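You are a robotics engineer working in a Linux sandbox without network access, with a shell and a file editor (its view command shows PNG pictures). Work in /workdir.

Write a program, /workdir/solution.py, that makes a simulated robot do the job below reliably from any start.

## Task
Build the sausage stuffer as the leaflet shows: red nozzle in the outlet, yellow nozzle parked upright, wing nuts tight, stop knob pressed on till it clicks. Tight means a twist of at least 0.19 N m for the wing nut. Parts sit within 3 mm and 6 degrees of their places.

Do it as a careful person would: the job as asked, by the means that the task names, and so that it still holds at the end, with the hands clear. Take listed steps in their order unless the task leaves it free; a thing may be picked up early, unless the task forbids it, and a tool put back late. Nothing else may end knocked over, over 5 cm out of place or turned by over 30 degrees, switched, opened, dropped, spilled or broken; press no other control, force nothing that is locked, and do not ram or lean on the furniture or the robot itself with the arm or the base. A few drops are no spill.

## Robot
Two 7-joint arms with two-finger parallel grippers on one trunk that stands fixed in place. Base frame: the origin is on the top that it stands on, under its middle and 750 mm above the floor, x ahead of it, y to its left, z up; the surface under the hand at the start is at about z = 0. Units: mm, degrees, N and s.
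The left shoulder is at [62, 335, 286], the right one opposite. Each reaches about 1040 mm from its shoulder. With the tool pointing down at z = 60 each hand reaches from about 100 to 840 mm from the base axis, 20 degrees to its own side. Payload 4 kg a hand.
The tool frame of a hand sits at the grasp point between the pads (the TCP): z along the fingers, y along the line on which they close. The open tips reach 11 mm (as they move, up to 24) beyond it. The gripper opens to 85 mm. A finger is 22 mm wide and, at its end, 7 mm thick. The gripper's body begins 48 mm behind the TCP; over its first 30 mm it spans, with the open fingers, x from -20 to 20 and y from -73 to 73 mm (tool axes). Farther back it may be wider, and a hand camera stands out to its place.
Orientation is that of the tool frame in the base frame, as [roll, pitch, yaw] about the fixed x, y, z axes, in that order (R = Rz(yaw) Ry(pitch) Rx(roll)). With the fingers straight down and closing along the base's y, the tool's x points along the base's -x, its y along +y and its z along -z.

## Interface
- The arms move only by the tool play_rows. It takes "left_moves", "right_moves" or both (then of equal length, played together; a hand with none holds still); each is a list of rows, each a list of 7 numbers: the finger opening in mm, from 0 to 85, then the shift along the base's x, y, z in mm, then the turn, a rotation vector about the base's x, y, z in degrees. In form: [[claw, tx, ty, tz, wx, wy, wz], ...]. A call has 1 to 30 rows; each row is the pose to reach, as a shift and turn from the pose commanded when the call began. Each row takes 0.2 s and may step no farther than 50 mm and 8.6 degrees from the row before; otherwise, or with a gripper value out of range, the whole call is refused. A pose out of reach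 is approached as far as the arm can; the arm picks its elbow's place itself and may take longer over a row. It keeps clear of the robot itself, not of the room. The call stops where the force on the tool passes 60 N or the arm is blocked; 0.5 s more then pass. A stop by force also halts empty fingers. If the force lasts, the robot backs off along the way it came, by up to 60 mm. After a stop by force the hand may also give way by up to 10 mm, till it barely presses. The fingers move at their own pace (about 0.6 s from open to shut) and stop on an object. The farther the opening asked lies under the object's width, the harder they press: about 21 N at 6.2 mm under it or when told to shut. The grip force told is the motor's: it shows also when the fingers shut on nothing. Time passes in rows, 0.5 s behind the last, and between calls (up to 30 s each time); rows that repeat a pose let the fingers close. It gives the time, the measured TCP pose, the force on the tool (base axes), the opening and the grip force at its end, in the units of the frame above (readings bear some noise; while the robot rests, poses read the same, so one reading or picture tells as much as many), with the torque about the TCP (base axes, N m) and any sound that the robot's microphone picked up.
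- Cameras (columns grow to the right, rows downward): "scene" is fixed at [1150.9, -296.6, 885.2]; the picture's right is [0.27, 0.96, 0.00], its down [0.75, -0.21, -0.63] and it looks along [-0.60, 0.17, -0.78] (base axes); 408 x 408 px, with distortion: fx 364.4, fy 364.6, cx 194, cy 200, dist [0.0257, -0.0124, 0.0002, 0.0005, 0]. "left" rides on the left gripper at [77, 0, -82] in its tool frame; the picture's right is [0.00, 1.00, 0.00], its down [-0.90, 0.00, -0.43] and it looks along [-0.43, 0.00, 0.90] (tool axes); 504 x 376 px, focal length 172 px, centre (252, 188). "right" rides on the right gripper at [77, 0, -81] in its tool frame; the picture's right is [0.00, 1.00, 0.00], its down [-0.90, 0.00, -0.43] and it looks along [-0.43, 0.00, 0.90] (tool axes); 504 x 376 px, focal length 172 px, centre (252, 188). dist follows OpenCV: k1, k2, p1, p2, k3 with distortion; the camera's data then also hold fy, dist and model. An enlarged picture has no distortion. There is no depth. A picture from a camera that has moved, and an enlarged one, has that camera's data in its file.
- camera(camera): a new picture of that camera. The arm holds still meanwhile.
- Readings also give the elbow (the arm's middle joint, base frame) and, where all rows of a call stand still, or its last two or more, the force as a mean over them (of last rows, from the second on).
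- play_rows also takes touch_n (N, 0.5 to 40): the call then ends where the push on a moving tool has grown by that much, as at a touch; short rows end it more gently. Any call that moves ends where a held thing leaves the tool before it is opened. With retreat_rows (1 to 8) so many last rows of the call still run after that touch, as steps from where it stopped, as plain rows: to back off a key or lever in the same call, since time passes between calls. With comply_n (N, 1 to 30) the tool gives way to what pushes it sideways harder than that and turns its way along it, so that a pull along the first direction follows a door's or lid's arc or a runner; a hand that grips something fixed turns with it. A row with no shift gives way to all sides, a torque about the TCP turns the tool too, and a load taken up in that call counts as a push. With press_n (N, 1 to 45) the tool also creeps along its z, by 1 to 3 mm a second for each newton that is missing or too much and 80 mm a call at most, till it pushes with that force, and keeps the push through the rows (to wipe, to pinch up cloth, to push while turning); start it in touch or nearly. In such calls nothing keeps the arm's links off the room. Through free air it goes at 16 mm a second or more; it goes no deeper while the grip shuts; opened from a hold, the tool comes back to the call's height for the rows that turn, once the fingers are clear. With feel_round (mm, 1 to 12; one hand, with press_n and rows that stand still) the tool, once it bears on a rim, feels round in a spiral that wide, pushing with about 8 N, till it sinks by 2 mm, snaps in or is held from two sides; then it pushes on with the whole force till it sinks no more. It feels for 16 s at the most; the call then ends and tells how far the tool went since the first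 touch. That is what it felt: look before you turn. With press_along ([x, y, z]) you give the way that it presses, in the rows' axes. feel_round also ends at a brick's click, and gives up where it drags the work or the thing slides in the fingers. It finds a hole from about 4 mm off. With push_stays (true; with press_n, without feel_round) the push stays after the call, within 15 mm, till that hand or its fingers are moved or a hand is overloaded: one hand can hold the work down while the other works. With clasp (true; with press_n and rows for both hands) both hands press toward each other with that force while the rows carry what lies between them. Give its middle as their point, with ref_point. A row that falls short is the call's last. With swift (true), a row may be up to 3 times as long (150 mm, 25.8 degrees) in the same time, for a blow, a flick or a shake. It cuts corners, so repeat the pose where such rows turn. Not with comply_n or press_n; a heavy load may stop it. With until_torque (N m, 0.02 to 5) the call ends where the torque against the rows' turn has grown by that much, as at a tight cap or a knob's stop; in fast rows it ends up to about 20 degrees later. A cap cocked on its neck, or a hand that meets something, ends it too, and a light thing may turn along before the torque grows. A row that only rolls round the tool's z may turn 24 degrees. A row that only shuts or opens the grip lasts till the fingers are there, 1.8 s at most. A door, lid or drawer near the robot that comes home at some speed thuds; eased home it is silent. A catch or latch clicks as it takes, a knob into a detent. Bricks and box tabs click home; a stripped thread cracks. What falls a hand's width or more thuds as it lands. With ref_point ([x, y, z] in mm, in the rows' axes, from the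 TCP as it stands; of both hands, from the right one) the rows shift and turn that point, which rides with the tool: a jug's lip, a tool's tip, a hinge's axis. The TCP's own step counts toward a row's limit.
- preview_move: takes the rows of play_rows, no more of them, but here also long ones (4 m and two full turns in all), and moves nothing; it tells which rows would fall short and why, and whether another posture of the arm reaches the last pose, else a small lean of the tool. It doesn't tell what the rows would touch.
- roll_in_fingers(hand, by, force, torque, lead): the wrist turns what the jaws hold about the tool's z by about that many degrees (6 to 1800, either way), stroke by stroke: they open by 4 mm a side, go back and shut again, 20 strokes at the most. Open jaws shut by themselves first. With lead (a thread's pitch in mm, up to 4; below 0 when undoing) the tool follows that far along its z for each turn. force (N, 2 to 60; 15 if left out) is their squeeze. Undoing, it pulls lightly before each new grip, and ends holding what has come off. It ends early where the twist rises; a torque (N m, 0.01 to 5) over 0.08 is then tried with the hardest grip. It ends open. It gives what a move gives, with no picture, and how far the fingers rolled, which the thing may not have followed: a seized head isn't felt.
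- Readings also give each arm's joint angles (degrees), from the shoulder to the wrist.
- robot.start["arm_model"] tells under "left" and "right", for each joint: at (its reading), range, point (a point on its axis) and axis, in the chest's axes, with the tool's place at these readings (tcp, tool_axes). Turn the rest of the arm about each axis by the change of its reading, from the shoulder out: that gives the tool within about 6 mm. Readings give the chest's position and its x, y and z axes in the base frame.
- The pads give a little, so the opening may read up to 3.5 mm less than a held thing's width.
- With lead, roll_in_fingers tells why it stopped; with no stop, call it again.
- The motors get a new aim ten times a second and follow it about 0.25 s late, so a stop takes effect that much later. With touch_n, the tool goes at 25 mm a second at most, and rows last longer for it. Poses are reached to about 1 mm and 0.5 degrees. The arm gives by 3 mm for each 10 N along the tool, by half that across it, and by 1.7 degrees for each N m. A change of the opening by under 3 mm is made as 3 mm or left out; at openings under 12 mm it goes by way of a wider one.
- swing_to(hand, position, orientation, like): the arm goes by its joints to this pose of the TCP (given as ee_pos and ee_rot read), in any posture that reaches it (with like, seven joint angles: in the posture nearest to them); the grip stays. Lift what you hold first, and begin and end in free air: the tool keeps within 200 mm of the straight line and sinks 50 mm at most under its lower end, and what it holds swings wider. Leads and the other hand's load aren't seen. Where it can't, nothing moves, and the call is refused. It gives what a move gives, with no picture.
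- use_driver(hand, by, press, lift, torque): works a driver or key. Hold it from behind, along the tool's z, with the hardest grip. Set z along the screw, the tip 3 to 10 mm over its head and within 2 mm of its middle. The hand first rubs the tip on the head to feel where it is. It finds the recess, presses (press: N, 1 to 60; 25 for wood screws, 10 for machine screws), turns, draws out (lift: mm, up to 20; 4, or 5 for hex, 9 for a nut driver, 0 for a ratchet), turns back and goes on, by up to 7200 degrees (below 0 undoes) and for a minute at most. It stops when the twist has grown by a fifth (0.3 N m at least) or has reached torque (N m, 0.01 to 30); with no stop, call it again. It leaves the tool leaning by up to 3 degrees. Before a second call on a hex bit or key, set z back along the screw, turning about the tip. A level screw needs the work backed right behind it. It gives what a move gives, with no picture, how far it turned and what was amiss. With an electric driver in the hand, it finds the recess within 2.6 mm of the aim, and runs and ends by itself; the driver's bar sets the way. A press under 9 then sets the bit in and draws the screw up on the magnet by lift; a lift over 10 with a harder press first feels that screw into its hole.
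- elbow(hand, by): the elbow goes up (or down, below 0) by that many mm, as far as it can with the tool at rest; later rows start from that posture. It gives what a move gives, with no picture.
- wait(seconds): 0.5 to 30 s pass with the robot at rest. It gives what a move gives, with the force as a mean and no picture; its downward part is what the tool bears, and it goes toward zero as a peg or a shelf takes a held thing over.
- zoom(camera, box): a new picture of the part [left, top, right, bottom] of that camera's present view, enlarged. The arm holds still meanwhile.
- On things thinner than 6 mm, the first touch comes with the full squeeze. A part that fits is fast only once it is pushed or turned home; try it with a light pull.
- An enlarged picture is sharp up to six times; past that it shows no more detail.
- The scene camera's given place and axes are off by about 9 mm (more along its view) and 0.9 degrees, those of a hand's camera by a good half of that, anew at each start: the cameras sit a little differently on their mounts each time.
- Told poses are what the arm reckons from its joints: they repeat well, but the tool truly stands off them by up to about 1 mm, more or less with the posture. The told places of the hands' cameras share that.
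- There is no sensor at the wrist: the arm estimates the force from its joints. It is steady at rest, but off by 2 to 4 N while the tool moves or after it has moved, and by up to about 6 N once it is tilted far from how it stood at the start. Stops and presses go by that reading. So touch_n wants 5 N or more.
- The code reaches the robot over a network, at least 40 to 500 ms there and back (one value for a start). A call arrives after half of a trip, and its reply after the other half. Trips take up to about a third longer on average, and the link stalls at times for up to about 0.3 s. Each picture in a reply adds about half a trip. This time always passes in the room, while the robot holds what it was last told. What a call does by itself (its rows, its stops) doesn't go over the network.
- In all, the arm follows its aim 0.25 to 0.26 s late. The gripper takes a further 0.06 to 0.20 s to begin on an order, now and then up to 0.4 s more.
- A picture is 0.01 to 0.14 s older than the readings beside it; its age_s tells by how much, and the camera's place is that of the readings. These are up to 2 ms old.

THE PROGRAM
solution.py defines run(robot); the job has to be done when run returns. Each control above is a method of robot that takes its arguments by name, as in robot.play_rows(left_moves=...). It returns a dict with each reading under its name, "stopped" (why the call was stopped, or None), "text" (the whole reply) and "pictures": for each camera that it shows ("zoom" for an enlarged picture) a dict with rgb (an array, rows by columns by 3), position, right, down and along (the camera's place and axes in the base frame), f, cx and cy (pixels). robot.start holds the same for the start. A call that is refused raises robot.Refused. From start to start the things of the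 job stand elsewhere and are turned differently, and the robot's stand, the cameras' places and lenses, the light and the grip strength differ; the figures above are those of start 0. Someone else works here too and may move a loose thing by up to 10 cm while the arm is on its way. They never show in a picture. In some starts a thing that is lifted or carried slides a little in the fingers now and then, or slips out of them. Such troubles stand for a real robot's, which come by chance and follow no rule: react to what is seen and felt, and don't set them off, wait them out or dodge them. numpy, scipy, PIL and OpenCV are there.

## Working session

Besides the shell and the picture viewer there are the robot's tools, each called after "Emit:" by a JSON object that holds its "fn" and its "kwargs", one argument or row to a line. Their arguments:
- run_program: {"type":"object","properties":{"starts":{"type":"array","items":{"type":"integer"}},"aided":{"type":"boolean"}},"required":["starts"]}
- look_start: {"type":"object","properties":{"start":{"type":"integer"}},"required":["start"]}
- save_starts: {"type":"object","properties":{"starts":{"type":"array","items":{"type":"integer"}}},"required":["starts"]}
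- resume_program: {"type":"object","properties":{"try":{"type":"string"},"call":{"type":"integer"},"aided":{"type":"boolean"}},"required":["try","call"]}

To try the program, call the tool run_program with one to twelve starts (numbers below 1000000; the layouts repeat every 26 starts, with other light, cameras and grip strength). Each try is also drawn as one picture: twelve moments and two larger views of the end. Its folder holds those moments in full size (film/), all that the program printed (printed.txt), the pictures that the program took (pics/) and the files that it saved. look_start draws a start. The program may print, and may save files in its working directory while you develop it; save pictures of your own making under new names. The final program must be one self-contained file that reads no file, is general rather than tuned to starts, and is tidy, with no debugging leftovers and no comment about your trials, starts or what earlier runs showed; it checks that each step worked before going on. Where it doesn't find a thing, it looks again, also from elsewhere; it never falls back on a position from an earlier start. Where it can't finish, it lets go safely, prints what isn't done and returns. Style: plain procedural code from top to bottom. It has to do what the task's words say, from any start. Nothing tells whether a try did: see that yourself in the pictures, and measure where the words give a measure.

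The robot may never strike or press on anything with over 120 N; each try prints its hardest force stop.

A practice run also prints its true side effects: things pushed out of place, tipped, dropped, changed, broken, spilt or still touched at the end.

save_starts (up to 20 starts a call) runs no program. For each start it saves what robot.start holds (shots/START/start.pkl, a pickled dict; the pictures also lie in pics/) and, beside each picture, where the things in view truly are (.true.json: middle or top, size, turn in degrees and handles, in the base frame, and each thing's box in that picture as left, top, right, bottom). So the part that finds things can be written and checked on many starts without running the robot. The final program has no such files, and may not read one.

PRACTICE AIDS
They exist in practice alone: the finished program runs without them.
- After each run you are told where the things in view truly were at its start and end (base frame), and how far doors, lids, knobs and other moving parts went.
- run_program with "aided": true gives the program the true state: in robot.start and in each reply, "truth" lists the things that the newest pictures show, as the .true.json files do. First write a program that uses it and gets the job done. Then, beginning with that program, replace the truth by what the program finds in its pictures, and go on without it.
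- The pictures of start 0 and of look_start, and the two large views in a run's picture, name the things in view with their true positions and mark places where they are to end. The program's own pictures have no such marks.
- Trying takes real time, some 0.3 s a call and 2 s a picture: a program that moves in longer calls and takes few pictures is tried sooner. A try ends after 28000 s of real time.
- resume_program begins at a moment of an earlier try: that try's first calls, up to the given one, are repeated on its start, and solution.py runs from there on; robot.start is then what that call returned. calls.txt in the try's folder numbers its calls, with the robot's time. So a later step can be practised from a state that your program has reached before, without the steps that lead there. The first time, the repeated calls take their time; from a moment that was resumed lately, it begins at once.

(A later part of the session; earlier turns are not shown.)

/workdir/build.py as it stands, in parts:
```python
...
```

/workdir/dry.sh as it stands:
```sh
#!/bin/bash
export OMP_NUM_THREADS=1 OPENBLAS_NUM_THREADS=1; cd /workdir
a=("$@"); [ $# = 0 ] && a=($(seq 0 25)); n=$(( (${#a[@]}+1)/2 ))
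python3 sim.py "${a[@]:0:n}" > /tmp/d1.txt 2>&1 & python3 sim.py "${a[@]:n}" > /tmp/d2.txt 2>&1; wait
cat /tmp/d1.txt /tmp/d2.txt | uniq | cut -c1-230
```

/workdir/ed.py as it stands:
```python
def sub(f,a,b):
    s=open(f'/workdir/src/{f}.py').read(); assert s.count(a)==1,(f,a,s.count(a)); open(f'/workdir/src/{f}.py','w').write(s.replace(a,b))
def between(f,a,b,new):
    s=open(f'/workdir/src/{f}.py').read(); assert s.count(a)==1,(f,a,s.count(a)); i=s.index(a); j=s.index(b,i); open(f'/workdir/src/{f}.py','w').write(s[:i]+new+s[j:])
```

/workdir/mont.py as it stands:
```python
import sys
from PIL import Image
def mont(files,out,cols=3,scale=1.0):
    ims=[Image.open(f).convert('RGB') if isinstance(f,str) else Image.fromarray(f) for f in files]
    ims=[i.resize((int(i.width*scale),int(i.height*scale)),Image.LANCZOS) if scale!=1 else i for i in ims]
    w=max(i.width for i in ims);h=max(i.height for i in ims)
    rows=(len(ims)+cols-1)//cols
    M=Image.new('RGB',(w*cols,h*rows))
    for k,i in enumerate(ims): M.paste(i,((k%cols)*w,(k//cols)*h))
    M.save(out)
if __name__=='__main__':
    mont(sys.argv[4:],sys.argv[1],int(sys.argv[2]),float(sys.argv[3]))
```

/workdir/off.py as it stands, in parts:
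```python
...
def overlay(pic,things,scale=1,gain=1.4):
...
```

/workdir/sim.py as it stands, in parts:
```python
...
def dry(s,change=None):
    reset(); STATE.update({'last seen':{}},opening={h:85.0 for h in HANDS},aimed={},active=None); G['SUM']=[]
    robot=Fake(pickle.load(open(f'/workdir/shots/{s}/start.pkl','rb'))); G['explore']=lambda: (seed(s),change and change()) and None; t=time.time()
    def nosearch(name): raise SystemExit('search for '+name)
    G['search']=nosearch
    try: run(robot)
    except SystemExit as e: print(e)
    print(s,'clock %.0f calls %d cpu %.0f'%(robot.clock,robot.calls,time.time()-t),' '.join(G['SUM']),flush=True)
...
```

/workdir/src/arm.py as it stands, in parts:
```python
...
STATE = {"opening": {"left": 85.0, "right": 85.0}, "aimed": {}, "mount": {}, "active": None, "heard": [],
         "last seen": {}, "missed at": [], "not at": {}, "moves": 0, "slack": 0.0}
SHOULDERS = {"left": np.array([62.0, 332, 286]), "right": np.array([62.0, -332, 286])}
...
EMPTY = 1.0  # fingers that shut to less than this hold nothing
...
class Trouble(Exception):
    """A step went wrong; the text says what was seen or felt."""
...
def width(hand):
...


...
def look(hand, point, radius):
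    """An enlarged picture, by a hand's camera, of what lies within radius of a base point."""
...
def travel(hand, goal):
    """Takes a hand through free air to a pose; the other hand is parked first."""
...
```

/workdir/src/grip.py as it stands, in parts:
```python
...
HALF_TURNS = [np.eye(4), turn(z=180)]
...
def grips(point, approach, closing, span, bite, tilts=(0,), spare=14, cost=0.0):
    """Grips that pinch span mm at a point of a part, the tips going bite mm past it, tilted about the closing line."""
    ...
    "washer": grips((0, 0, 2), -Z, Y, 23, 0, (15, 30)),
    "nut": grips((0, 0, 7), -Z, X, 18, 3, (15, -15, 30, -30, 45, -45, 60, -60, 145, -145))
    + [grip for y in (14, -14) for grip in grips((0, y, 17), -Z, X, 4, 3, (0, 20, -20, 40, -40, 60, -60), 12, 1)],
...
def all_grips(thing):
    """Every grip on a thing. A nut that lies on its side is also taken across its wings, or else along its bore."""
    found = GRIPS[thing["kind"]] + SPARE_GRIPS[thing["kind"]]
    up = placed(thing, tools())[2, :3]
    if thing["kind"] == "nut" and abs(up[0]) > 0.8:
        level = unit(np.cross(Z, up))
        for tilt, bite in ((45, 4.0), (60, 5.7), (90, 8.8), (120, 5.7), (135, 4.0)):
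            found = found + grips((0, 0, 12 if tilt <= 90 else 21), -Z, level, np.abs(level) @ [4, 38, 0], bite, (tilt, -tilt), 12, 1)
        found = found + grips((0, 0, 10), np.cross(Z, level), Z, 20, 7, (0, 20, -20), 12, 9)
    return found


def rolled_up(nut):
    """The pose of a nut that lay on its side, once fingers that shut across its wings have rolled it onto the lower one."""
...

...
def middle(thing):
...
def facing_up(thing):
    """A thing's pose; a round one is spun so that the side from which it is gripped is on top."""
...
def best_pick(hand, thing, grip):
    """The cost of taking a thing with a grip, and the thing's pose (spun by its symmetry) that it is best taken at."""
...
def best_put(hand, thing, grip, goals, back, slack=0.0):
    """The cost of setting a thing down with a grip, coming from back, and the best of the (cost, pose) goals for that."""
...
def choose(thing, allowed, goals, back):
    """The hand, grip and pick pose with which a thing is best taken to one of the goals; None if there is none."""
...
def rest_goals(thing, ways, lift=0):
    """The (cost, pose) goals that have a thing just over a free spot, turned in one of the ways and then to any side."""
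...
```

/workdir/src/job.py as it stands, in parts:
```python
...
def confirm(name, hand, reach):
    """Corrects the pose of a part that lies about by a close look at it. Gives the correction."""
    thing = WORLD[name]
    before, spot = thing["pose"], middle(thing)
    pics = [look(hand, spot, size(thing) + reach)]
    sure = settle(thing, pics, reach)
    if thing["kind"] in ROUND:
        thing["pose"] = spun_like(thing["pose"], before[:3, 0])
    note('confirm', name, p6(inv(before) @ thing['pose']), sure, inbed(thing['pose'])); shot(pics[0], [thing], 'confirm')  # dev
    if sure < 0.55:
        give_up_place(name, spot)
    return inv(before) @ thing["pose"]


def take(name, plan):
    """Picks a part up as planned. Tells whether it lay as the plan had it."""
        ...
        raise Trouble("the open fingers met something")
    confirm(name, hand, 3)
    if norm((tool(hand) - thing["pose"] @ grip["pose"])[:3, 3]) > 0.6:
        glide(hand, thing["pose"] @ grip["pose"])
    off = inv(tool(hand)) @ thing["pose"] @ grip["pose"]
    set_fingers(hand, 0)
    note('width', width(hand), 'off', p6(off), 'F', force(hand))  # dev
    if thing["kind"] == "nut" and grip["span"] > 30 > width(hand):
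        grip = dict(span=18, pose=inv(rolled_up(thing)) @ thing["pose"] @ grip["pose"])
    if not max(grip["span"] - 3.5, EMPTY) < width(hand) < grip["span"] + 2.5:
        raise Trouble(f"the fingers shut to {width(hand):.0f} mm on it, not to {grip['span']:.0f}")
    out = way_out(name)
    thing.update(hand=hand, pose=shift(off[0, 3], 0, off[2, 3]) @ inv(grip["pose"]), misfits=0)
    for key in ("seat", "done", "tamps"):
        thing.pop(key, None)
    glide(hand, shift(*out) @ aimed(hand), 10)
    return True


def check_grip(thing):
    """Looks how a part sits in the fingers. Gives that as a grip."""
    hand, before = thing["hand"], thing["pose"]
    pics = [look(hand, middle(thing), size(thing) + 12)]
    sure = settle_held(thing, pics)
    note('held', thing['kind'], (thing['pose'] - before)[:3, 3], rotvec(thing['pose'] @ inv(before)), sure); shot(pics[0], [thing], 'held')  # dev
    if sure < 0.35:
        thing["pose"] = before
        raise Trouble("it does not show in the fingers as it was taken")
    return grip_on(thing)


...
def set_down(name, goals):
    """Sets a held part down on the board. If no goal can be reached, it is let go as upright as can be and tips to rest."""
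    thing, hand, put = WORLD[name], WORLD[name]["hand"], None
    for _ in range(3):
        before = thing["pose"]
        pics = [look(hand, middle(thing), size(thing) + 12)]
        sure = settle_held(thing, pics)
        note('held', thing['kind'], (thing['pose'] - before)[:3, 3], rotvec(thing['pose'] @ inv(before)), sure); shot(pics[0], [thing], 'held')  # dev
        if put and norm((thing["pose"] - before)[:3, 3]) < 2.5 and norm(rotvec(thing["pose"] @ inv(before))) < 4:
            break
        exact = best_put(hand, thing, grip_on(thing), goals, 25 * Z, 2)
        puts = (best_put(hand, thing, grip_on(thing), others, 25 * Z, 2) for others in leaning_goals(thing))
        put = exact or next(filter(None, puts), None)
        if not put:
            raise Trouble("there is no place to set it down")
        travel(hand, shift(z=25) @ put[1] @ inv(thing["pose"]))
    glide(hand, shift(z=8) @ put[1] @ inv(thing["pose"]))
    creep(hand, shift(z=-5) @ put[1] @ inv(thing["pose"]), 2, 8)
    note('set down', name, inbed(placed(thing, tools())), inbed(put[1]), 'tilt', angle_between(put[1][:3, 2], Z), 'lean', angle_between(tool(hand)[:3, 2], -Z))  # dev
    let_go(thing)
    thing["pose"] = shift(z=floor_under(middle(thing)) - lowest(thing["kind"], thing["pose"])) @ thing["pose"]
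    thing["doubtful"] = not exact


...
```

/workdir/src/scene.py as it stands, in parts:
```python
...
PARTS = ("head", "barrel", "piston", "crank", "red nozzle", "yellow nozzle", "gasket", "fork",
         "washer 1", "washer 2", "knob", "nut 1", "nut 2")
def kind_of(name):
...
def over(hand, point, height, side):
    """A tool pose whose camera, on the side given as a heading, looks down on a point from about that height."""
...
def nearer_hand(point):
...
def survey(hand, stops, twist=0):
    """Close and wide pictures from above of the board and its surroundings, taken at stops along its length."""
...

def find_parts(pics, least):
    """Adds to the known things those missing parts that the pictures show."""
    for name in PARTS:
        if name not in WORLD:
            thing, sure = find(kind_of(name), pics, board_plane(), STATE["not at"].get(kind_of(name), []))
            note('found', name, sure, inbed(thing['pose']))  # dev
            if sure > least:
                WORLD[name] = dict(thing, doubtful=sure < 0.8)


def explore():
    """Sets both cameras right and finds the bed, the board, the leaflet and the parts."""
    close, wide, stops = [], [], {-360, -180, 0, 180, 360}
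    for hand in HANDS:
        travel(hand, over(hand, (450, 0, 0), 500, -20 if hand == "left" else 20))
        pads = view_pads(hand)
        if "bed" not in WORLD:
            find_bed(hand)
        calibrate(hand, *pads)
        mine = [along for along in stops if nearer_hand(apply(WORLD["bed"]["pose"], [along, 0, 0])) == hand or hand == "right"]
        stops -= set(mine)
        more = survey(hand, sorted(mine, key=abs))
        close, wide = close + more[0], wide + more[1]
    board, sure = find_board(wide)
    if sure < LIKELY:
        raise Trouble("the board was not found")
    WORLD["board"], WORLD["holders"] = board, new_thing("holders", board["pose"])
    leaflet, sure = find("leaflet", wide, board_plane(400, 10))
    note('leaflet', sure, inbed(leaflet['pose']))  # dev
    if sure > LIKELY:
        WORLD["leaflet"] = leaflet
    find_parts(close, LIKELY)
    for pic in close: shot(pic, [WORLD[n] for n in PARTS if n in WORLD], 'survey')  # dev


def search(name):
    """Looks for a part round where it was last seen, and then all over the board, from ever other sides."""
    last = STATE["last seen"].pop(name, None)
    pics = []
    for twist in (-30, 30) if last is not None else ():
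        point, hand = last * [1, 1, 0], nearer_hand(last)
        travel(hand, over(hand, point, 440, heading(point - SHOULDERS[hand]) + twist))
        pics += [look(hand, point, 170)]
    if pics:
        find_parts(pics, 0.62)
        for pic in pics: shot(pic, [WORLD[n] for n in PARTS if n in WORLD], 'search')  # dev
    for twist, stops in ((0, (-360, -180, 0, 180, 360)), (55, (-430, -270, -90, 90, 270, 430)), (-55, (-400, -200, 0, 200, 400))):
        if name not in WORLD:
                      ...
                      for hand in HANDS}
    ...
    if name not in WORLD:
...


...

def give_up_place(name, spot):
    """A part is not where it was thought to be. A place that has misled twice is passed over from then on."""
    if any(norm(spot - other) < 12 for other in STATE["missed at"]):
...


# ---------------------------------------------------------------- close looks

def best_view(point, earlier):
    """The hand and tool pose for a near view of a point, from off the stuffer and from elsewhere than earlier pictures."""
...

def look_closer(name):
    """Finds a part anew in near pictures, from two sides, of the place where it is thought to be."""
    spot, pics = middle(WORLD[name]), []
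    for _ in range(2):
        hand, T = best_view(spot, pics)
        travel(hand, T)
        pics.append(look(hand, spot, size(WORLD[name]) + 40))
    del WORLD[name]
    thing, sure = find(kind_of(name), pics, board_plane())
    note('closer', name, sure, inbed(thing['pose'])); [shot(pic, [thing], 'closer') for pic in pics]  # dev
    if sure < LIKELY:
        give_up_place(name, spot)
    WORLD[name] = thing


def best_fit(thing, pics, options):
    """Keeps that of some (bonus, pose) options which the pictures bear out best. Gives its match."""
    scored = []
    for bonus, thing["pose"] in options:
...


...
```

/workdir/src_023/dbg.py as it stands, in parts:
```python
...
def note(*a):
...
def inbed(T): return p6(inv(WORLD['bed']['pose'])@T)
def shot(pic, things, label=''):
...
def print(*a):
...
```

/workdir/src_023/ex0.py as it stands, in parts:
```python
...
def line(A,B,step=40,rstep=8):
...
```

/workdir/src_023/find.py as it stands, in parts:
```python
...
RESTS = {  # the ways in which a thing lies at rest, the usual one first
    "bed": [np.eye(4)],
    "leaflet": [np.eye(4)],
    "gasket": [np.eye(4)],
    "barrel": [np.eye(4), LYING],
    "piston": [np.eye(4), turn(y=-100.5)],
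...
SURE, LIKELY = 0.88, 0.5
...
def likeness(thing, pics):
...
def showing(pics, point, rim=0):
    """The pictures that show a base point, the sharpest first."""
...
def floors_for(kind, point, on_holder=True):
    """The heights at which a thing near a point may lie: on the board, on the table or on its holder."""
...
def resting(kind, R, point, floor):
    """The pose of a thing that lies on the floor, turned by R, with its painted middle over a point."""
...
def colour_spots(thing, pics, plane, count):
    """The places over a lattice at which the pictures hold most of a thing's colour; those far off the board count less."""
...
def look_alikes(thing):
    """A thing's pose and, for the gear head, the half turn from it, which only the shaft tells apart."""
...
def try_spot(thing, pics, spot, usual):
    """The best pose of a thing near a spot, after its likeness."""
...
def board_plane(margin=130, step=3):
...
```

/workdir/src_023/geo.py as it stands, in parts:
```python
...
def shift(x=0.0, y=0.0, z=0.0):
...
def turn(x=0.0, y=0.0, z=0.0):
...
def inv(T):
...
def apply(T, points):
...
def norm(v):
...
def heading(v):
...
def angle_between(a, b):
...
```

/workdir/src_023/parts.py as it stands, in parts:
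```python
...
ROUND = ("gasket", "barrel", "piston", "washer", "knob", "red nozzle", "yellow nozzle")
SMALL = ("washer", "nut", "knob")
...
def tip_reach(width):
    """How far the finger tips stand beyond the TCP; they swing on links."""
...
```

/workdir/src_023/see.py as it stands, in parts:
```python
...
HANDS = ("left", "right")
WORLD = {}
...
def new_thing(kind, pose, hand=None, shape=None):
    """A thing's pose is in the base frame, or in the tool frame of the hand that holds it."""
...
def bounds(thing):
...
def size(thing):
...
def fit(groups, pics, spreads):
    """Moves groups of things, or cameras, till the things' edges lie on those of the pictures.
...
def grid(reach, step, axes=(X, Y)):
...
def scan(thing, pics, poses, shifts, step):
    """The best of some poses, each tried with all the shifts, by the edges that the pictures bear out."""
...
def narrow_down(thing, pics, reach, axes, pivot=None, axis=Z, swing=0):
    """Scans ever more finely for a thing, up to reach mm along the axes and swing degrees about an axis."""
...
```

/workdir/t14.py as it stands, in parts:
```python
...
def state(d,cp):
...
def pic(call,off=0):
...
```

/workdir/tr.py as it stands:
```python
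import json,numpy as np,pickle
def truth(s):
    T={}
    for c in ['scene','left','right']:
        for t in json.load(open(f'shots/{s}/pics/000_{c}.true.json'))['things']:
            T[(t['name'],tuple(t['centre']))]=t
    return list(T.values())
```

Emit:
{"fn": "resume_program", "kwargs": {
  "try": "023_start172",
  "call": 227
}}

```text
start 172: the program ran to its end; ended at 677 s after 54 calls; force stops 0; side effects: none; picture: runs/028_start172/film.png
truly, at the start (base frame, mm): barrel gasket middle [755.0, -295.0, 23.0], turned 135.0 degrees; stuffer barrel middle [639.0, -217.0, 72.0], turned 20.0 degrees; stuffer piston middle [696.0, -377.0, 104.0], turned -44.0 degrees; gear head middle [293.0, 107.0, 38.0], turned 72.0 degrees; thick washer middle [668.0, -32.0, 22.0], turned 135.0 degrees; thick washer middle [629.0, 7.0, 22.0], turned 135.0 degrees; stuffer crank middle [732.0, -137.0, 25.0], turned 135.0 degrees; wide nozzle middle [338.0, 278.0, 34.0], turned 169.0 degrees; thin nozzle middle [114.0, 192.0, 70.0], turned 56.0 degrees; nozzle fork middle [503.0, 133.0, 47.0], turned 135.0 degrees; wing nut middle [641.0, 96.0, 11.0], turned -19.0 degrees; wing nut middle [585.0, 155.0, 8.0], turned 135.0 degrees; stop knob middle [832.0, -241.0, 26.0], turned 34.0 degrees; sausage stuffer leaflet middle [445.0, -423.0, 133.0], turned 135.0 degrees; stuffer bed middle [445.0, -49.0, 113.0], turned 135.0 degrees; stuffer board middle [484.0, -25.0, 16.0], turned 135.0 degrees
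truly, at the end (base frame, mm): barrel gasket middle [459.0, -63.0, 65.0], turned 161.0 degrees; stuffer barrel middle [460.0, -63.0, 128.0], turned 50.0 degrees; stuffer piston middle [460.0, -64.0, 167.0], turned -17.0 degrees; gear head middle [474.0, -78.0, 208.0], turned 135.0 degrees; thick washer middle [413.0, -110.0, 200.0], turned -169.0 degrees; thick washer middle [507.0, -17.0, 200.0], turned 144.0 degrees; stuffer crank middle [732.0, -137.0, 25.0], turned 135.0 degrees; wide nozzle middle [338.0, 278.0, 34.0], turned 169.0 degrees; thin nozzle middle [114.0, 192.0, 70.0], turned 56.0 degrees; nozzle fork middle [503.0, 133.0, 47.0], turned 135.0 degrees; wing nut middle [413.0, -110.0, 213.0], turned 130.0 degrees; wing nut middle [575.0, 144.0, 14.0], turned 135.0 degrees; stop knob middle [832.0, -241.0, 26.0], turned 34.0 degrees; stuffer bed middle [445.0, -49.0, 113.0], turned 135.0 degrees; sausage stuffer leaflet middle [445.0, -423.0, 133.0], turned 135.0 degrees; stuffer board middle [484.0, -25.0, 16.0], turned 135.0 degrees
552 nut 2: the fingers shut to 4 mm on it, not to 18
562 nut 2: it is not where it was seen
586 nut 2: it is not where it was seen
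610 nut 2: it is not where it was seen
(name, lambda: advance(name), 8)
                          ~~~~~~~^^^^^^
  File "solution.py", line 2159, in advance
    search(next(iter(STATE["last seen"]), name))
    ~~~~~~^^^^^^^^^^^^^^^^^^^^^^^^^^^^^^^^^^^^^^
  File "solution.py", line 1471, in search
    pics = [pic for hand in HANDS for pic in survey(hand, shares[hand], twist)[0]]
                                             ~~~~~~^^^^^^^^^^^^^^^^^^^^^^^^^^^
  File "solution.py", line 2255, in survey
    if twist: raise RuntimeError('dev: long search')
              ^^^^^^^^^^^^^^^^^^^^^^^^^^^^^^^^^^^^^^
RuntimeError: dev: long search

end 675
```

```bash
cd /workdir && cut -c1-200 runs/028_start172/notes.txt | head -40; python3 mont.py /tmp/a.png 4 0.75 $(ls runs/028_start172/o_*.jpg | head -12)
```

```text
[227 534s] checkpoint nut 2 cpu 0
[227 534s] take nut 2 left cost 11.73 span 36.92 lean 28.86
[229 542s] confirm nut 2 [-1.32 -0.38  0.71 -0.91  0.29  0.15] 1.16 [  65.85 -232.99   -3.17   57.43   83.95  -84.32]
[232 548s] confirm nut 2 [ 0.21  0.28 -0.53  0.24  0.51  0.25] 1.16 [  66.03 -232.46   -3.47   58.17   83.99  -84.2 ]
[234 552s] play_rows stopped in row 2 (left hand): the held thing left the tool; the commanded pose is now the measured one
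[234 552s] width 3.80 off [0.15 0.33 0.32 0.16 0.26 0.36] F [ 0.5  1.8 -0.7]
[234 552s] PRINT nut 2: the fingers shut to 4 mm on it, not to 18
[237 558s] take nut 2 left cost 11.56 span 36.99 lean 29.84
[239 562s] confirm nut 2 [ -0.37  -0.74 -13.19   6.44   2.49  -0.09] 0.30 [  65.46 -219.27   -2.91   64.2    81.8   -89.06]
[239 562s] PRINT nut 2: it is not where it was seen
[244 573s] found nut 2 0.90 [  64.54 -227.9     8.16 -179.53    1.87   -7.1 ]
[244 573s] take nut 2 left cost 11.56 span 18 lean 35.63
[246 586s] confirm nut 2 [ -0.61 -10.27  -1.17  -0.06   0.05   0.99] 0.36 [  64.85 -238.19    9.31    3.33  175.49    0.63]
[246 586s] PRINT nut 2: it is not where it was seen
[251 597s] found nut 2 0.88 [  64.41 -227.78    8.08  179.61   -2.02    6.93]
[251 597s] take nut 2 left cost 11.56 span 18 lean 35.06
[253 610s] confirm nut 2 [-0.73 -9.98 -1.15 -0.08  0.09  0.67] 0.34 [  64.82 -237.77    9.32    2.99  175.64   -0.22]
[253 610s] PRINT nut 2: it is not where it was seen
[258 621s] found nut 2 0.53 [ 331.85 -259.27   -2.61   80.3   -50.32   53.57]
[281 675s] found nut 2 0.47 [-338.22 -263.4    -3.04  104.88  -13.43   90.64]
[281 675s] Traceback (most recent call last):
  File "solution.py", line 2265, in run
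    _run(robot)
    ~~~~^^^^^^^
  File "solution.py", line 2197, in run
    mount(to_do[0])
    ~~~~~^^^^^^^^^^
  File "solution.py", line 2248, in mount
    _mount(name)
    ~~~~~~^^^^^^
  File "solution.py", line 2175, in mount
    keep_at(name, lambda: advance(name), 8)
    ~~~~~~~^^^^^^^^^^^^^^^^^^^^^^^^^^^^^^^^
  File "solution.py", line 2137, in keep_at
    while not action():
              ~~~~~~^^
  File "solution.py", line 2175, in <lambda>
    keep_at(name, lambda: advance(name), 8)
                          ~~~~~~~^^^^^^
  File "solution.py", line 2159, in advance
```

View /tmp/a.png

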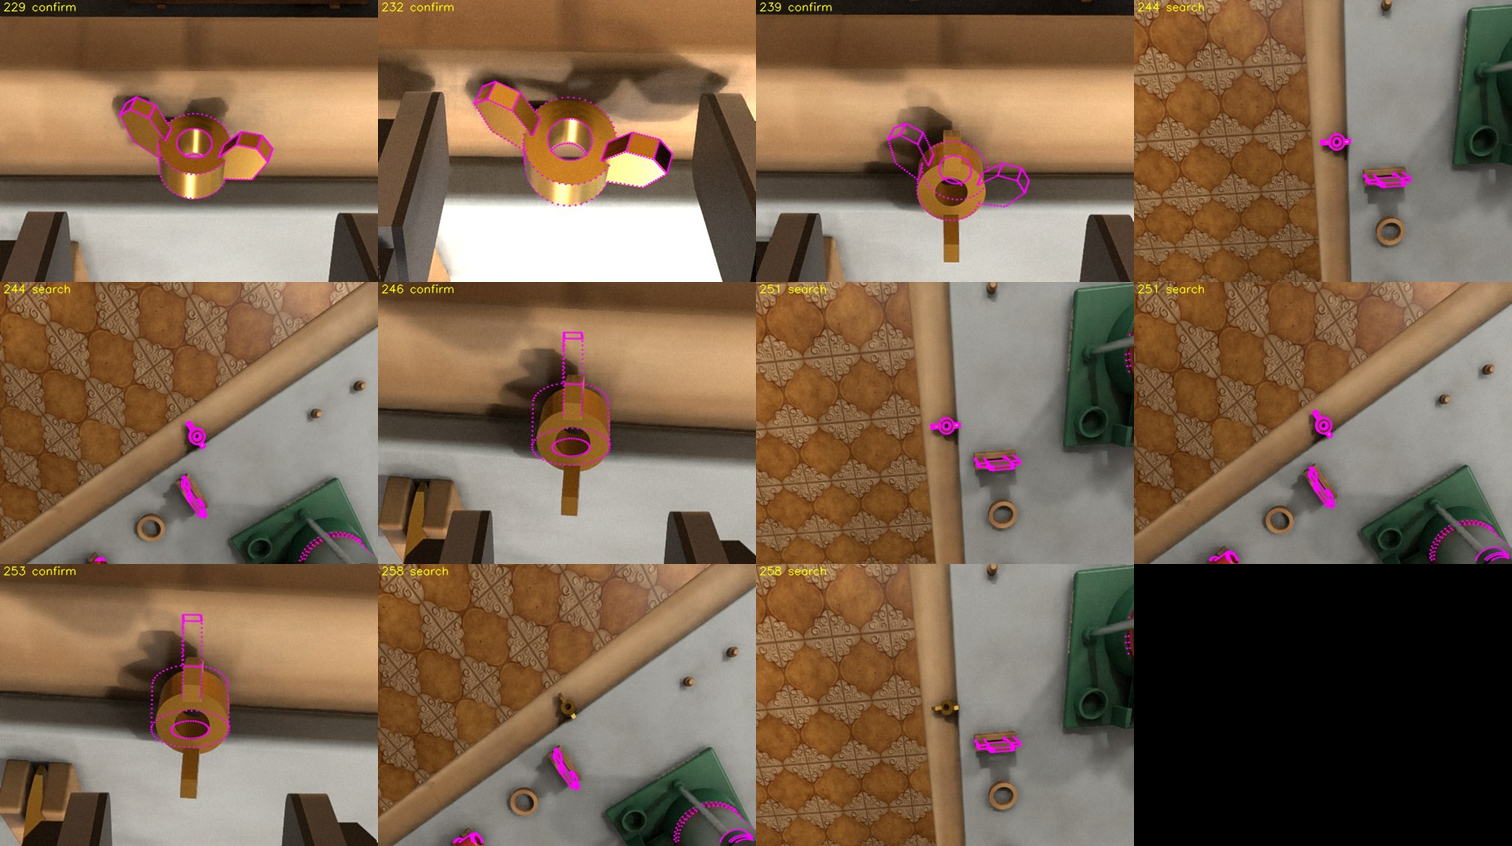

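```bash
cd /workdir && python3 - <<'EOF'
from ed import *
between('find','def poses_at','def look_alikes','''def ways_to_lie(kind, oddness):
    """How a thing may be turned: in its usual way (oddness 0), in its other ways (1), or leaning on something anyhow (2)."""
    if oddness == 2:
        return [turn(y=-tilt) @ turn(z=side) for tilt in range(10, 180, 20) for side in np.arange(
            0, 1 if kind in ROUND else 180, 22 / np.sin(np.radians(tilt)))]
    return RESTS[kind][1:] + [turn(y=14) @ RESTS[kind][0], turn(x=14) @ RESTS[kind][0]] if oddness else RESTS[kind][:1]


def poses_at(kind, spot, oddness):
    """Sets of poses in which a thing may lie at a spot; each set holds one way to lie, turned to all sides."""
    sets = []
    for R, height in product(ways_to_lie(kind, oddness), floors_for(kind, spot, not oddness)):
        upright = R[2, 2] ** 2 > 0.99
        whole = 1 if upright and kind in ROUND else 180 if upright and kind in ("nut", "fork") else 360
        sets.append([resting(kind, turn(z=yaw) @ R, spot, height) for yaw in range(0, whole, 20 if kind in SMALL else 12)])
    return sets


''')
between('find','def try_spot','def board_plane','''def try_spot(thing, pics, spot, oddness):
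    """The best pose of a thing near a spot, after its likeness."""
    reach = 6 + size(thing) / 4
    views = showing(pics, spot, -30)[:3]
    sigma = ([2, 2, 0.7, 1, 1, 4], [3, 3, 3, 5, 5, 5], [3, 3, 3, 12, 12, 12])[oddness]
    spreads = (2.2, 1.6) * (oddness == 2) + (1.2, 0.7, 0.5, 0.3)
    best = 0.0, thing["pose"]
    tries = [scan(thing, views, poses, grid(reach, reach / 7), reach / 7) for poses in poses_at(thing["kind"], spot, oddness)]
    for _, thing["pose"] in sorted(tries, key=lambda found: -found[0])[:8 if oddness == 2 else 3] if views else []:
        narrow_down(thing, views, reach / 4, (X, Y), apply(thing["pose"], np.mean(bounds(thing), axis=0)), Z, 10)
        fit([([thing], sigma)], views, spreads)
        for thing["pose"] in look_alikes(thing):
            best = max(best, (likeness(thing, views) * (0.92 if oddness else 1), thing["pose"]), key=lambda found: found[0])
    return best


def find(kind, pics, plane, not_at=(), counts=(14, 8, 0)):
    """Searches pictures for a thing that isn't among the known ones, at so many spots for each oddness. Gives it with its likeness."""
    thing = new_thing(kind, np.eye(4))
    spots = [spot for spot in colour_spots(thing, pics, plane, 14) if all(norm((spot - other)[:2]) > 20 for other in not_at)]
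    best = 0.0, thing["pose"]
    for oddness, count in enumerate(counts):
        for spot in spots[:count]:
            if best[0] < SURE:
                best = max(best, try_spot(thing, pics, spot, oddness), key=lambda found: found[0])
    thing["pose"] = best[1]
    return thing, best[0]


''')
EOF
cat > t16.py <<'EOF'
from t14 import *
state('028_start172','nut_2'); del WORLD['nut 2']; ims=[]
for call in (239,246,253):
    p=pic(call,227); t=time.time()
    for counts in ((3,2,0),(3,2,1)):
        th,s=find('nut',[p],board_plane(),counts=counts); print(call,counts,'%.2f'%s,inbed(th['pose']),th['pose'][2,:3],'%.0f'%(time.time()-t))
    ims.append(overlay(p,[th]))
from PIL import Image
Image.fromarray(np.hstack(ims)).save('/tmp/a.png')
EOF
OMP_NUM_THREADS=1 python3 t16.py
```

```text
239 (3, 2, 0) 0.92 [  64.98 -222.33   -9.17   18.69    0.09    0.97] [0.   0.32 0.95] 3
239 (3, 2, 1) 0.92 [  64.98 -222.33   -9.17   18.69    0.09    0.97] [0.   0.32 0.95] 5
246 (3, 2, 0) 0.88 [  64.95 -224.73   -8.     18.59   -0.37   -0.07] [0.01 0.32 0.95] 3
246 (3, 2, 1) 0.88 [  64.95 -224.73   -8.     18.59   -0.37   -0.07] [0.01 0.32 0.95] 5
253 (3, 2, 0) 0.91 [  64.88 -222.47   -8.78   19.04    0.08    0.24] [-0.    0.33  0.95] 3
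253 (3, 2, 1) 0.91 [  64.88 -222.47   -8.78   19.04    0.08    0.24] [-0.    0.33  0.95] 5
```

View /tmp/a.png

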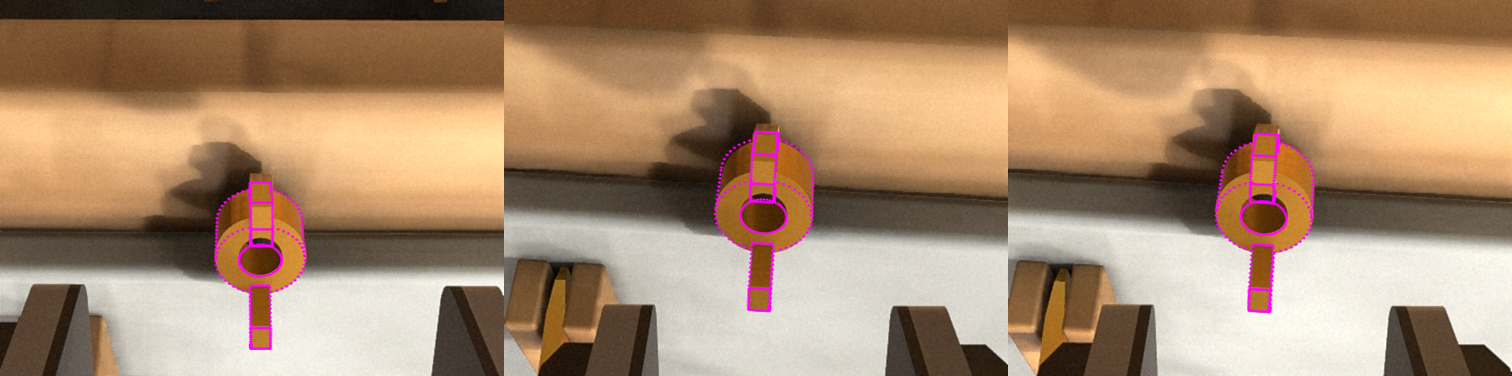

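```bash
cd /workdir && python3 - <<'EOF'
from ed import *
between('find','def find(kind','def board_plane','''def find(kind, pics, plane, not_at=(), near=False):
    """Searches pictures for a thing that isn't among the known ones; near ones are searched for all ways to lie.

    Gives the thing with its likeness."""
    thing = new_thing(kind, np.eye(4))
    spots = [spot for spot in colour_spots(thing, pics, plane, 14) if all(norm((spot - other)[:2]) > 20 for other in not_at)]
    best = 0.0, thing["pose"]
    for oddness, count in enumerate((3, 2, int(kind in SMALL)) if near else (14, 8)):
        for spot in spots[:count]:
            if best[0] < (1.05 if near else SURE):
                best = max(best, try_spot(thing, pics, spot, oddness), key=lambda found: found[0])
    thing["pose"] = best[1]
    return thing, best[0]


''')
between('scene','def find_parts','def explore','')
sub('scene','''    find_parts(close, LIKELY)
''','''    for name in PARTS:
        thing, sure = find(kind_of(name), close, board_plane())
        note('found', name, sure, inbed(thing['pose']))  # dev
        if sure > LIKELY:
            WORLD[name] = dict(thing, doubtful=sure < 0.8 or (kind_of(name) in SMALL and thing["pose"][2, 2] < 0.99))
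''')
between('scene','def search(name)','# ---------------------------------------------------------------- close looks','''def search_views(last):
    """Sets of pictures, taken one after the other: round a part's last place, then all over the board from ever other sides."""
    if last is not None:
        point, hand, pics = last * [1, 1, 0], nearer_hand(last), []
        for twist in (-30, 30):
            travel(hand, over(hand, point, 440, heading(point - SHOULDERS[hand]) + twist))
            pics.append(look(hand, point, 170))
        yield pics
    for twist, stops in ((0, (-360, -180, 0, 180, 360)), (55, (-430, -270, -90, 90, 270, 430)), (-55, (-400, -200, 0, 200, 400))):
        shares = {hand: [along for along in stops if nearer_hand(apply(WORLD["board"]["pose"], [along, 0, 0])) == hand]
                  for hand in HANDS}
        yield [pic for hand in HANDS for pic in survey(hand, shares[hand], twist)[0]]


def search(name):
    """Finds a part whose place is not known. Each likely place is looked at from near by."""
    not_at = []
    for pics in search_views(STATE["last seen"].pop(name, None)):
        for _ in range(3):
            thing, sure = find(kind_of(name), pics, board_plane(), not_at)
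            note('found', name, sure, inbed(thing['pose'])); [shot(pic, [thing], 'search') for pic in pics[:2]]  # dev
            if sure < 0.4:
                break
            WORLD[name] = thing
            if look_closer(name):
                return
            not_at.append(STATE["last seen"].pop(name))
    raise Trouble("it is nowhere to be seen")


def forget(name):
    STATE["last seen"][name] = middle(WORLD.pop(name))


''')
between('scene','def look_closer','def best_fit','''def look_closer(name):
    """Looks for a part from near by and from two sides, where it is thought to be. Tells whether it is there."""
    spot, pics = middle(WORLD[name]), []
    for _ in range(2):
        hand, T = best_view(spot, pics)
        travel(hand, T)
        pics.append(look(hand, spot, size(WORLD[name]) + 35))
    del WORLD[name]
    thing, sure = find(kind_of(name), pics, board_plane(), near=True)
    note('closer', name, sure, inbed(thing['pose'])); [shot(pic, [thing], 'closer') for pic in pics]  # dev
    if sure > LIKELY:
        WORLD[name] = thing
    else:
        STATE["last seen"][name] = spot
    return name in WORLD


''')
sub('job','''        give_up_place(name, spot)
''','''        thing["pose"] = before
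        forget(name)
        raise Trouble("it is not where it was seen")
''')
sub('job','''    before, spot = thing["pose"], middle(thing)
    pics = [look(hand, spot, size(thing) + reach)]''','''    before = thing["pose"]
    pics = [look(hand, middle(thing), size(thing) + reach)]''')
sub('arm','''"last seen": {}, "missed at": [], "not at": {}, ''','''"last seen": {}, ''')
sub('grip','''(15, -15, 30, -30, 45, -45, 60, -60, 145, -145))''','''BOTH_WAYS[1:] + (60, -60, 90, -90, 120, -120, 145, -145, 180))''')
sub('grip','''        for tilt, bite in ((45, 4.0), (60, 5.7), (90, 8.8), (120, 5.7), (135, 4.0)):
            found = found + grips((0, 0, 12 if tilt <= 90 else 21), -Z, level, np.abs(level) @ [4, 38, 0], bite, (tilt, -tilt), 12, 1)
''','''        for tilt, height, bite, cost in ((90, 7, 8.8, 0), (75, 8, 7.3, 2), (60, 10, 5.7, 5), (45, 12, 4.0, 8), (120, 19, 5.7, 4)):
            found = found + grips((0, 0, height), -Z, level, np.abs(level) @ [4, 38, 0], bite, (tilt, -tilt), 12, cost)
''')
sub('grip','(0, 20, -20), 12, 9)','(0, 20, -20), 12, 12)')
sub('job','''        grip = dict(span=18, pose=inv(rolled_up(thing)) @ thing["pose"] @ grip["pose"])''','''        grip = dict(span=width(hand), pose=inv(rolled_up(thing)) @ thing["pose"] @ grip["pose"])''')
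sub('job','''    if not max(grip["span"] - 3.5, EMPTY) < width(hand) < grip["span"] + 2.5:
''','''    if not max(grip["span"] - 3.5, EMPTY) < width(hand) < grip["span"] + 2.5:
        thing["doubtful"] = True
''')
sub('job','''not to {grip['span']:.0f}")''','''not to {plan['grip']['span']:.0f}")''')
EOF
grep -n "find_parts\|give_up" src/*.py *.py | grep -v "^solution\|^t[0-9]"; cat > t17.py <<'EOF'
# which grips are free for the lying nut, per layout checkpoint
from t14 import *
for d,pose in (('023_start172',[65.95,-232.78,-3.46,57.94,84.02,-84.21]),('023_start158',[26.76,134.46,-3.76,-57.32,-83.46,-83.3])):
    state(d,'nut_2'); STATE['reading']=G['LOG'][200][2] if 'left_width' in G['LOG'][200][2] else G['LOG'][201][2]
    nut=WORLD['nut 2']; nut['pose']=WORLD['bed']['pose']@shift(*pose[:3])@turn(*pose[3:])
    for slack in (0,1.5,3):
        STATE['slack']=slack; out=[]
        for g in all_grips(nut):
            for h in HANDS:
                p=best_pick(h,nut,g)
                if p: T=p[1]@g['pose']; out.append('%s %.0f/%.0f lean%.0f c%.1f+%.1f'%(h[0],g['span'],angle_between(g['pose'][:3,2],-Z),angle_between(T[:3,2],-Z),g['cost'],p[0]))
        print(d,slack,sorted(set(out)))
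    STATE['slack']=0; t=time.time(); plan=choose(nut,all_grips(nut),rest_goals(nut,RESTS['nut'][:1]),25*Z); print(plan and (plan['cost'],plan['grip']['cost']),time.time()-t)
EOF
OMP_NUM_THREADS=1 python3 t17.py
```

```text
023_start172 0 ['l 37/120 lean30 c8.8+3.9', 'l 37/45 lean45 c9.8+6.3', 'l 37/60 lean30 c7.4+2.6', 'l 37/60 lean30 c7.4+3.2', 'l 37/75 lean15 c5.0+2.1', 'l 37/75 lean15 c5.0+2.4', 'l 37/90 lean0 c3.6+2.0', 'l 37/90 lean0 c3.6+2.1', 'r 37/120 lean30 c8.8+5.3', 'r 37/90 lean0 c3.6+3.3']
023_start172 1.5 ['l 37/120 lean30 c8.8+3.9', 'l 37/120 lean30 c8.8+7.4', 'l 37/45 lean45 c9.8+6.3', 'l 37/60 lean30 c7.4+2.6', 'l 37/60 lean30 c7.4+3.2', 'l 37/75 lean15 c5.0+2.1', 'l 37/75 lean15 c5.0+2.4', 'l 37/90 lean0 c3.6+2.0', 'l 37/90 lean0 c3.6+2.1', 'r 37/120 lean30 c8.8+5.3', 'r 37/90 lean0 c3.6+3.3']
023_start172 3 ['l 20/90 lean0 c12.0+4.7', 'l 20/90 lean0 c12.0+6.2', 'l 20/90 lean20 c12.8+5.6', 'l 20/90 lean20 c12.8+8.6', 'l 20/90 lean20 c12.8+8.7', 'l 37/120 lean30 c8.8+3.9', 'l 37/120 lean30 c8.8+7.4', 'l 37/45 lean45 c9.8+6.3', 'l 37/60 lean30 c7.4+2.6', 'l 37/60 lean30 c7.4+3.2', 'l 37/75 lean15 c5.0+2.1', 'l 37/75 lean15 c5.0+2.4', 'l 37/90 lean0 c3.6+2.0', 'l 37/90 lean0 c3.6+2.1', 'r 20/90 lean0 c12.0+6.4', 'r 20/90 lean20 c12.8+9.6', 'r 37/120 lean30 c8.8+5.3', 'r 37/90 lean0 c3.6+3.3']
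(np.float64(15.950585414010966), 7.4) 2.710841655731201
023_start158 0 ['l 37/75 lean14 c5.0+3.0', 'l 37/90 lean1 c3.6+7.5']
023_start158 1.5 ['l 37/75 lean14 c5.0+10.9', 'l 37/75 lean14 c5.0+3.0', 'l 37/90 lean1 c3.6+7.5']
023_start158 3 ['l 37/60 lean29 c7.4+6.2', 'l 37/60 lean29 c7.4+6.8', 'l 37/75 lean14 c5.0+10.9', 'l 37/75 lean14 c5.0+3.0', 'l 37/90 lean1 c3.6+7.5']
None 0.5241234302520752
```

```bash
cd /workdir && python3 - <<'EOF'
from ed import *
between('grip','def grips(','GRIPS = {  # those','''def grips(point, approach, closing, span, bite, tilts=(0,), spare=14, cost=0.0):
    """Grips that pinch span mm at a point of a part, the tips going bite mm past it, tilted about the closing line.

    Those that have the camera below the part, once it is stood up, cost more."""
    frame = shift(*point)
    frame[:3, :3] = np.column_stack([np.cross(closing, approach), closing, approach])
    poses = [(tilt, frame @ turn(y=tilt) @ shift(z=bite - tip_reach(span)) @ flip) for tilt in tilts for flip in HALF_TURNS]
    return [dict(pose=T, span=span, opening=min(span + spare, 85), cost=cost + abs(tilt) / 25 + 2 * (abs(tilt) > 65 and T[2, 0] < 0))
            for tilt, T in poses]


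''')
between('job','    goals = rest_goals(thing, RESTS[thing["kind"]][:1])','    if plan and take(name, plan):','''    goals = rest_goals(thing, RESTS[thing["kind"]][:1])
    lying = [(cost + 6, T) for cost, T in rest_goals(thing, [shift(*-thing["pose"][:3, 3]) @ facing_up(thing)])]
    plan = choose(thing, all_grips(thing), goals + lying if thing["kind"] in SMALL else goals, 25 * Z)
    if not plan and thing["kind"] not in SMALL:
        handy = [(hand, grip) for hand in HANDS for grip in all_grips(thing) if best_put(hand, thing, grip, goals, 25 * Z)]
        goals = [(cost + 20 * (not any(best_pick(hand, dict(thing, pose=shift(z=-3.3) @ T), grip) for hand, grip in handy)), T)
                 for cost, T in lying]
        plan = choose(thing, all_grips(thing), goals, 25 * Z)
''')
EOF
sed -i "s/robot=Fake(pickle.load(open(f'\/workdir\/shots\/{s}\/start.pkl','rb'))); G\['explore'\]/G['look_closer']=lambda n: WORLD[n].update(doubtful=False,pose=resting(kind_of(n),turn(z=heading(WORLD[n]['pose'][:3,1])),middle(WORLD[n]),12) if angle_between(WORLD[n]['pose'][:3,2],Z)<36 else WORLD[n]['pose']) or G['SUM'].append('closer'); robot=Fake(pickle.load(open(f'\/workdir\/shots\/{s}\/start.pkl','rb'))); G['explore']/" sim.py
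./dry.sh 2 16 12 13; python3 build.py "geo parts see find arm grip scene job dbg stop" runs/023_start172/cp_nut_2.pkl runs/023_start158/cp_nut_2.pkl
```

```text
nut 2: no grip on the nut is free
nut 2: there is no headway with it
nut 2: no grip on the nut is free
Stopped: gave up on the nut 2. Not done: nut 2, tightening, knob, crank, red nozzle, fork, yellow nozzle.
2 clock 411 calls 135 cpu 44 gaR:4.0/0 baR:1.4/0 piR:0.3/0 heR:0.8/0 waR:2.8/0 waR:2.6/0 nuL:4.4/0 nuL:2.7/0 nuL:18.2/0 closer closer closer closer closer closer closer
16 clock 718 calls 221 cpu 26 gaR:4.5/0 baR:1.4/0 piR:0.7/0 heR:0.9/0 waR:2.8/0 waR:2.6/0 nuL:3.6/0 nuL:13.7/0 closer nuL:2.8/0 knR:3.0/14 crR:8.8/14 reR:1.5/0 foR:2.2/14 yeR:1.2/0
12 clock 765 calls 232 cpu 48 gaR:4.1/0 baR:1.4/0 piR:0.5/0 heR:0.9/0 waL:3.2/0 waL:2.6/0 nuL:6.5/37 nuL:2.8/0 nuR:6.0/19 nuL:3.0/0 knL:1.4/0 crL:8.1/14 reR:1.9/14 foR:3.2/14 yeR:3.2/29
13 clock 739 calls 230 cpu 55 gaR:4.2/0 baR:1.4/0 piR:0.5/0 heR:1.0/0 waR:2.6/0 waR:2.5/0 nuR:3.9/0 nuR:2.9/0 nuL:4.3/12 nuR:3.2/0 knR:2.9/14 crR:7.3/0 reR:1.3/0 foR:2.3/14 yeR:1.0/0
runs/023_start172/cp_nut_2.pkl resume call 227 533.7
runs/023_start158/cp_nut_2.pkl resume call 262 563.6
```

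Emit:
{"fn": "resume_program", "kwargs": {
  "try": "023_start172",
  "call": 227
}}

```text
start 172: the program ran to its end; ended at 632 s after 41 calls; force stops 0; side effects: none; picture: runs/029_start172/film.png
truly, at the start (base frame, mm): barrel gasket middle [755.0, -295.0, 23.0], turned 135.0 degrees; stuffer barrel middle [639.0, -217.0, 72.0], turned 20.0 degrees; stuffer piston middle [696.0, -377.0, 104.0], turned -44.0 degrees; gear head middle [293.0, 107.0, 38.0], turned 72.0 degrees; thick washer middle [668.0, -32.0, 22.0], turned 135.0 degrees; thick washer middle [629.0, 7.0, 22.0], turned 135.0 degrees; stuffer crank middle [732.0, -137.0, 25.0], turned 135.0 degrees; wide nozzle middle [338.0, 278.0, 34.0], turned 169.0 degrees; thin nozzle middle [114.0, 192.0, 70.0], turned 56.0 degrees; nozzle fork middle [503.0, 133.0, 47.0], turned 135.0 degrees; wing nut middle [641.0, 96.0, 11.0], turned -19.0 degrees; wing nut middle [585.0, 155.0, 8.0], turned 135.0 degrees; stop knob middle [832.0, -241.0, 26.0], turned 34.0 degrees; sausage stuffer leaflet middle [445.0, -423.0, 133.0], turned 135.0 degrees; stuffer bed middle [445.0, -49.0, 113.0], turned 135.0 degrees; stuffer board middle [484.0, -25.0, 16.0], turned 135.0 degrees
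truly, at the end (base frame, mm): barrel gasket middle [459.0, -63.0, 65.0], turned 161.0 degrees; stuffer barrel middle [460.0, -63.0, 128.0], turned 50.0 degrees; stuffer piston middle [460.0, -64.0, 167.0], turned -17.0 degrees; gear head middle [474.0, -78.0, 208.0], turned 135.0 degrees; thick washer middle [413.0, -110.0, 200.0], turned -169.0 degrees; thick washer middle [507.0, -17.0, 200.0], turned 144.0 degrees; stuffer crank middle [732.0, -137.0, 25.0], turned 135.0 degrees; wide nozzle middle [338.0, 278.0, 34.0], turned 169.0 degrees; thin nozzle middle [114.0, 192.0, 70.0], turned 56.0 degrees; nozzle fork middle [503.0, 133.0, 47.0], turned 135.0 degrees; wing nut middle [413.0, -110.0, 213.0], turned 130.0 degrees; wing nut middle [506.0, -17.0, 219.0], turned 142.0 degrees; stop knob middle [832.0, -241.0, 26.0], turned 34.0 degrees; stuffer bed middle [445.0, -49.0, 113.0], turned 135.0 degrees; stuffer board middle [484.0, -25.0, 16.0], turned 135.0 degrees; sausage stuffer leaflet middle [445.0, -423.0, 133.0], turned 135.0 degrees
p_at(name, lambda: advance(name), 8)
    ~~~~~~~^^^^^^^^^^^^^^^^^^^^^^^^^^^^^^^^
  File "solution.py", line 2147, in keep_at
    while not action():
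              ~~~~~~^^
  File "solution.py", line 2185, in <lambda>
    keep_at(name, lambda: advance(name), 8)
                          ~~~~~~~^^^^^^
  File "solution.py", line 2177, in advance
    run_down(name)
    ~~~~~~~~^^^^^^
  File "solution.py", line 2280, in run_down
    def run_down(name): raise RuntimeError('dev: stop at run_down')
                        ^^^^^^^^^^^^^^^^^^^^^^^^^^^^^^^^^^^^^^^^^^^
RuntimeError: dev: stop at run_down

end 631
```

```bash
cd /workdir && cut -c1-200 runs/029_start172/notes.txt | head -40; python3 mont.py /tmp/a.png 4 0.75 $(ls runs/029_start172/o_*.jpg | head -12)
```

```text
[227 534s] checkpoint nut 2 cpu 0
[227 534s] take nut 2 left cost 13.90 span 36.92 lean 1.14
[229 545s] confirm nut 2 [ 1.29 -0.06 -0.21  0.79 -0.11 -0.03] 1.12 [  66.26 -232.08   -3.38   77.53  -52.9    54.17]
[232 551s] confirm nut 2 [-0.44  0.22  0.38  0.41 -0.24 -0.16] 1.15 [  65.9  -232.46   -3.71   78.07  -52.81   54.13]
[233 554s] width 16.80 off [ 0.23  0.15  0.06 -0.11 -0.22 -0.32] F [ 0.3  0.3 -0.2]
[235 556s] held nut [ 0.66 -0.03  0.49] [-0.72 -1.92  0.83] 1.09
[239 568s] held nut [-0.77  0.23 -0.48] [-0.27 -0.81  0.26] 1.18
[241 573s] play_rows stopped in row 7 (left hand): the force on the tool changed by as much as was asked; the commanded pose now lies on the row's line, as far along as the tool got
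[242 574s] set down nut 2 [  16.91 -166.71    3.03   -0.28    0.72 -134.7 ] [  17.47 -166.55    3.04   -0.01   -0.02 -134.92] tilt 0.00 lean 60.30
[244 579s] take nut 2 left cost 2.81 span 18 lean 0.62
[249 592s] confirm nut 2 [ 0.46  0.13 -0.18  0.5  -0.13  1.6 ] 1.27 [  16.69 -167.13   -0.05   -0.18    0.07 -133.09]
[252 598s] confirm nut 2 [-0.07  0.15  0.01  0.06  0.09  0.04] 1.30 [  16.84 -167.18   -0.04   -0.04    0.05 -133.05]
[254 602s] width 17.80 off [ 0.28  0.1  -0.52  0.4   0.34  0.03] F [-0.2  0.2  0.2]
[257 609s] bed [-0.34  0.21 -0.2   0.   -0.    0.19] 0.91 1817.04
[258 609s] held nut [-0.07 -0.14  0.11] [-0.3   0.07  0.66] 1.14
[258 609s]   miss [ 0.01  0.13 21.72] 0.17
[260 613s] line nut 2 held [-0.18  0.33 -0.14] [0.12 0.18 0.  ] 1.13 bed [ 0.04 -0.27 -0.19] 0.92
[260 613s]   miss [ 0.41 -0.14 -0.35] 0.26
[262 615s] line nut 2 held [0.   0.08 0.11] [-0.06  0.02 -0.  ] 1.12 bed [ 0.02 -0.07 -0.17] 0.91
[262 615s]   miss [ 0.55 -0.01 -0.08] 0.28
[264 617s] line nut 2 held [ 0.02 -0.06  0.15] [-0.1   0.05  0.04] 1.13 bed [-0.14  0.   -0.1 ] 0.92
[264 617s]   miss [-0.46  0.04 -0.04] 0.36
[265 620s] slide nut 2 short 0.47 F [-3.   2.   4.1] w 17.80
[268 631s] nut nut 2 [  0.33 -66.32 196.28   0.2   -0.25   6.5 ] 1.27
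[268 631s] Traceback (most recent call last):
  File "solution.py", line 2275, in run
    _run(robot)
    ~~~~^^^^^^^
  File "solution.py", line 2207, in run
    mount(to_do[0])
    ~~~~~^^^^^^^^^^
  File "solution.py", line 2258, in mount
    _mount(name)
    ~~~~~~^^^^^^
  File "solution.py", line 2185, in mount
    keep_at(name, lambda: advance(name), 8)
    ~~~~~~~^^^^^^^^^^^^^^^^^^^^^^^^^^^^^^^^
  File "solution.py", line 2147, in keep_at
    while not action():
              ~~~~~~^^
```

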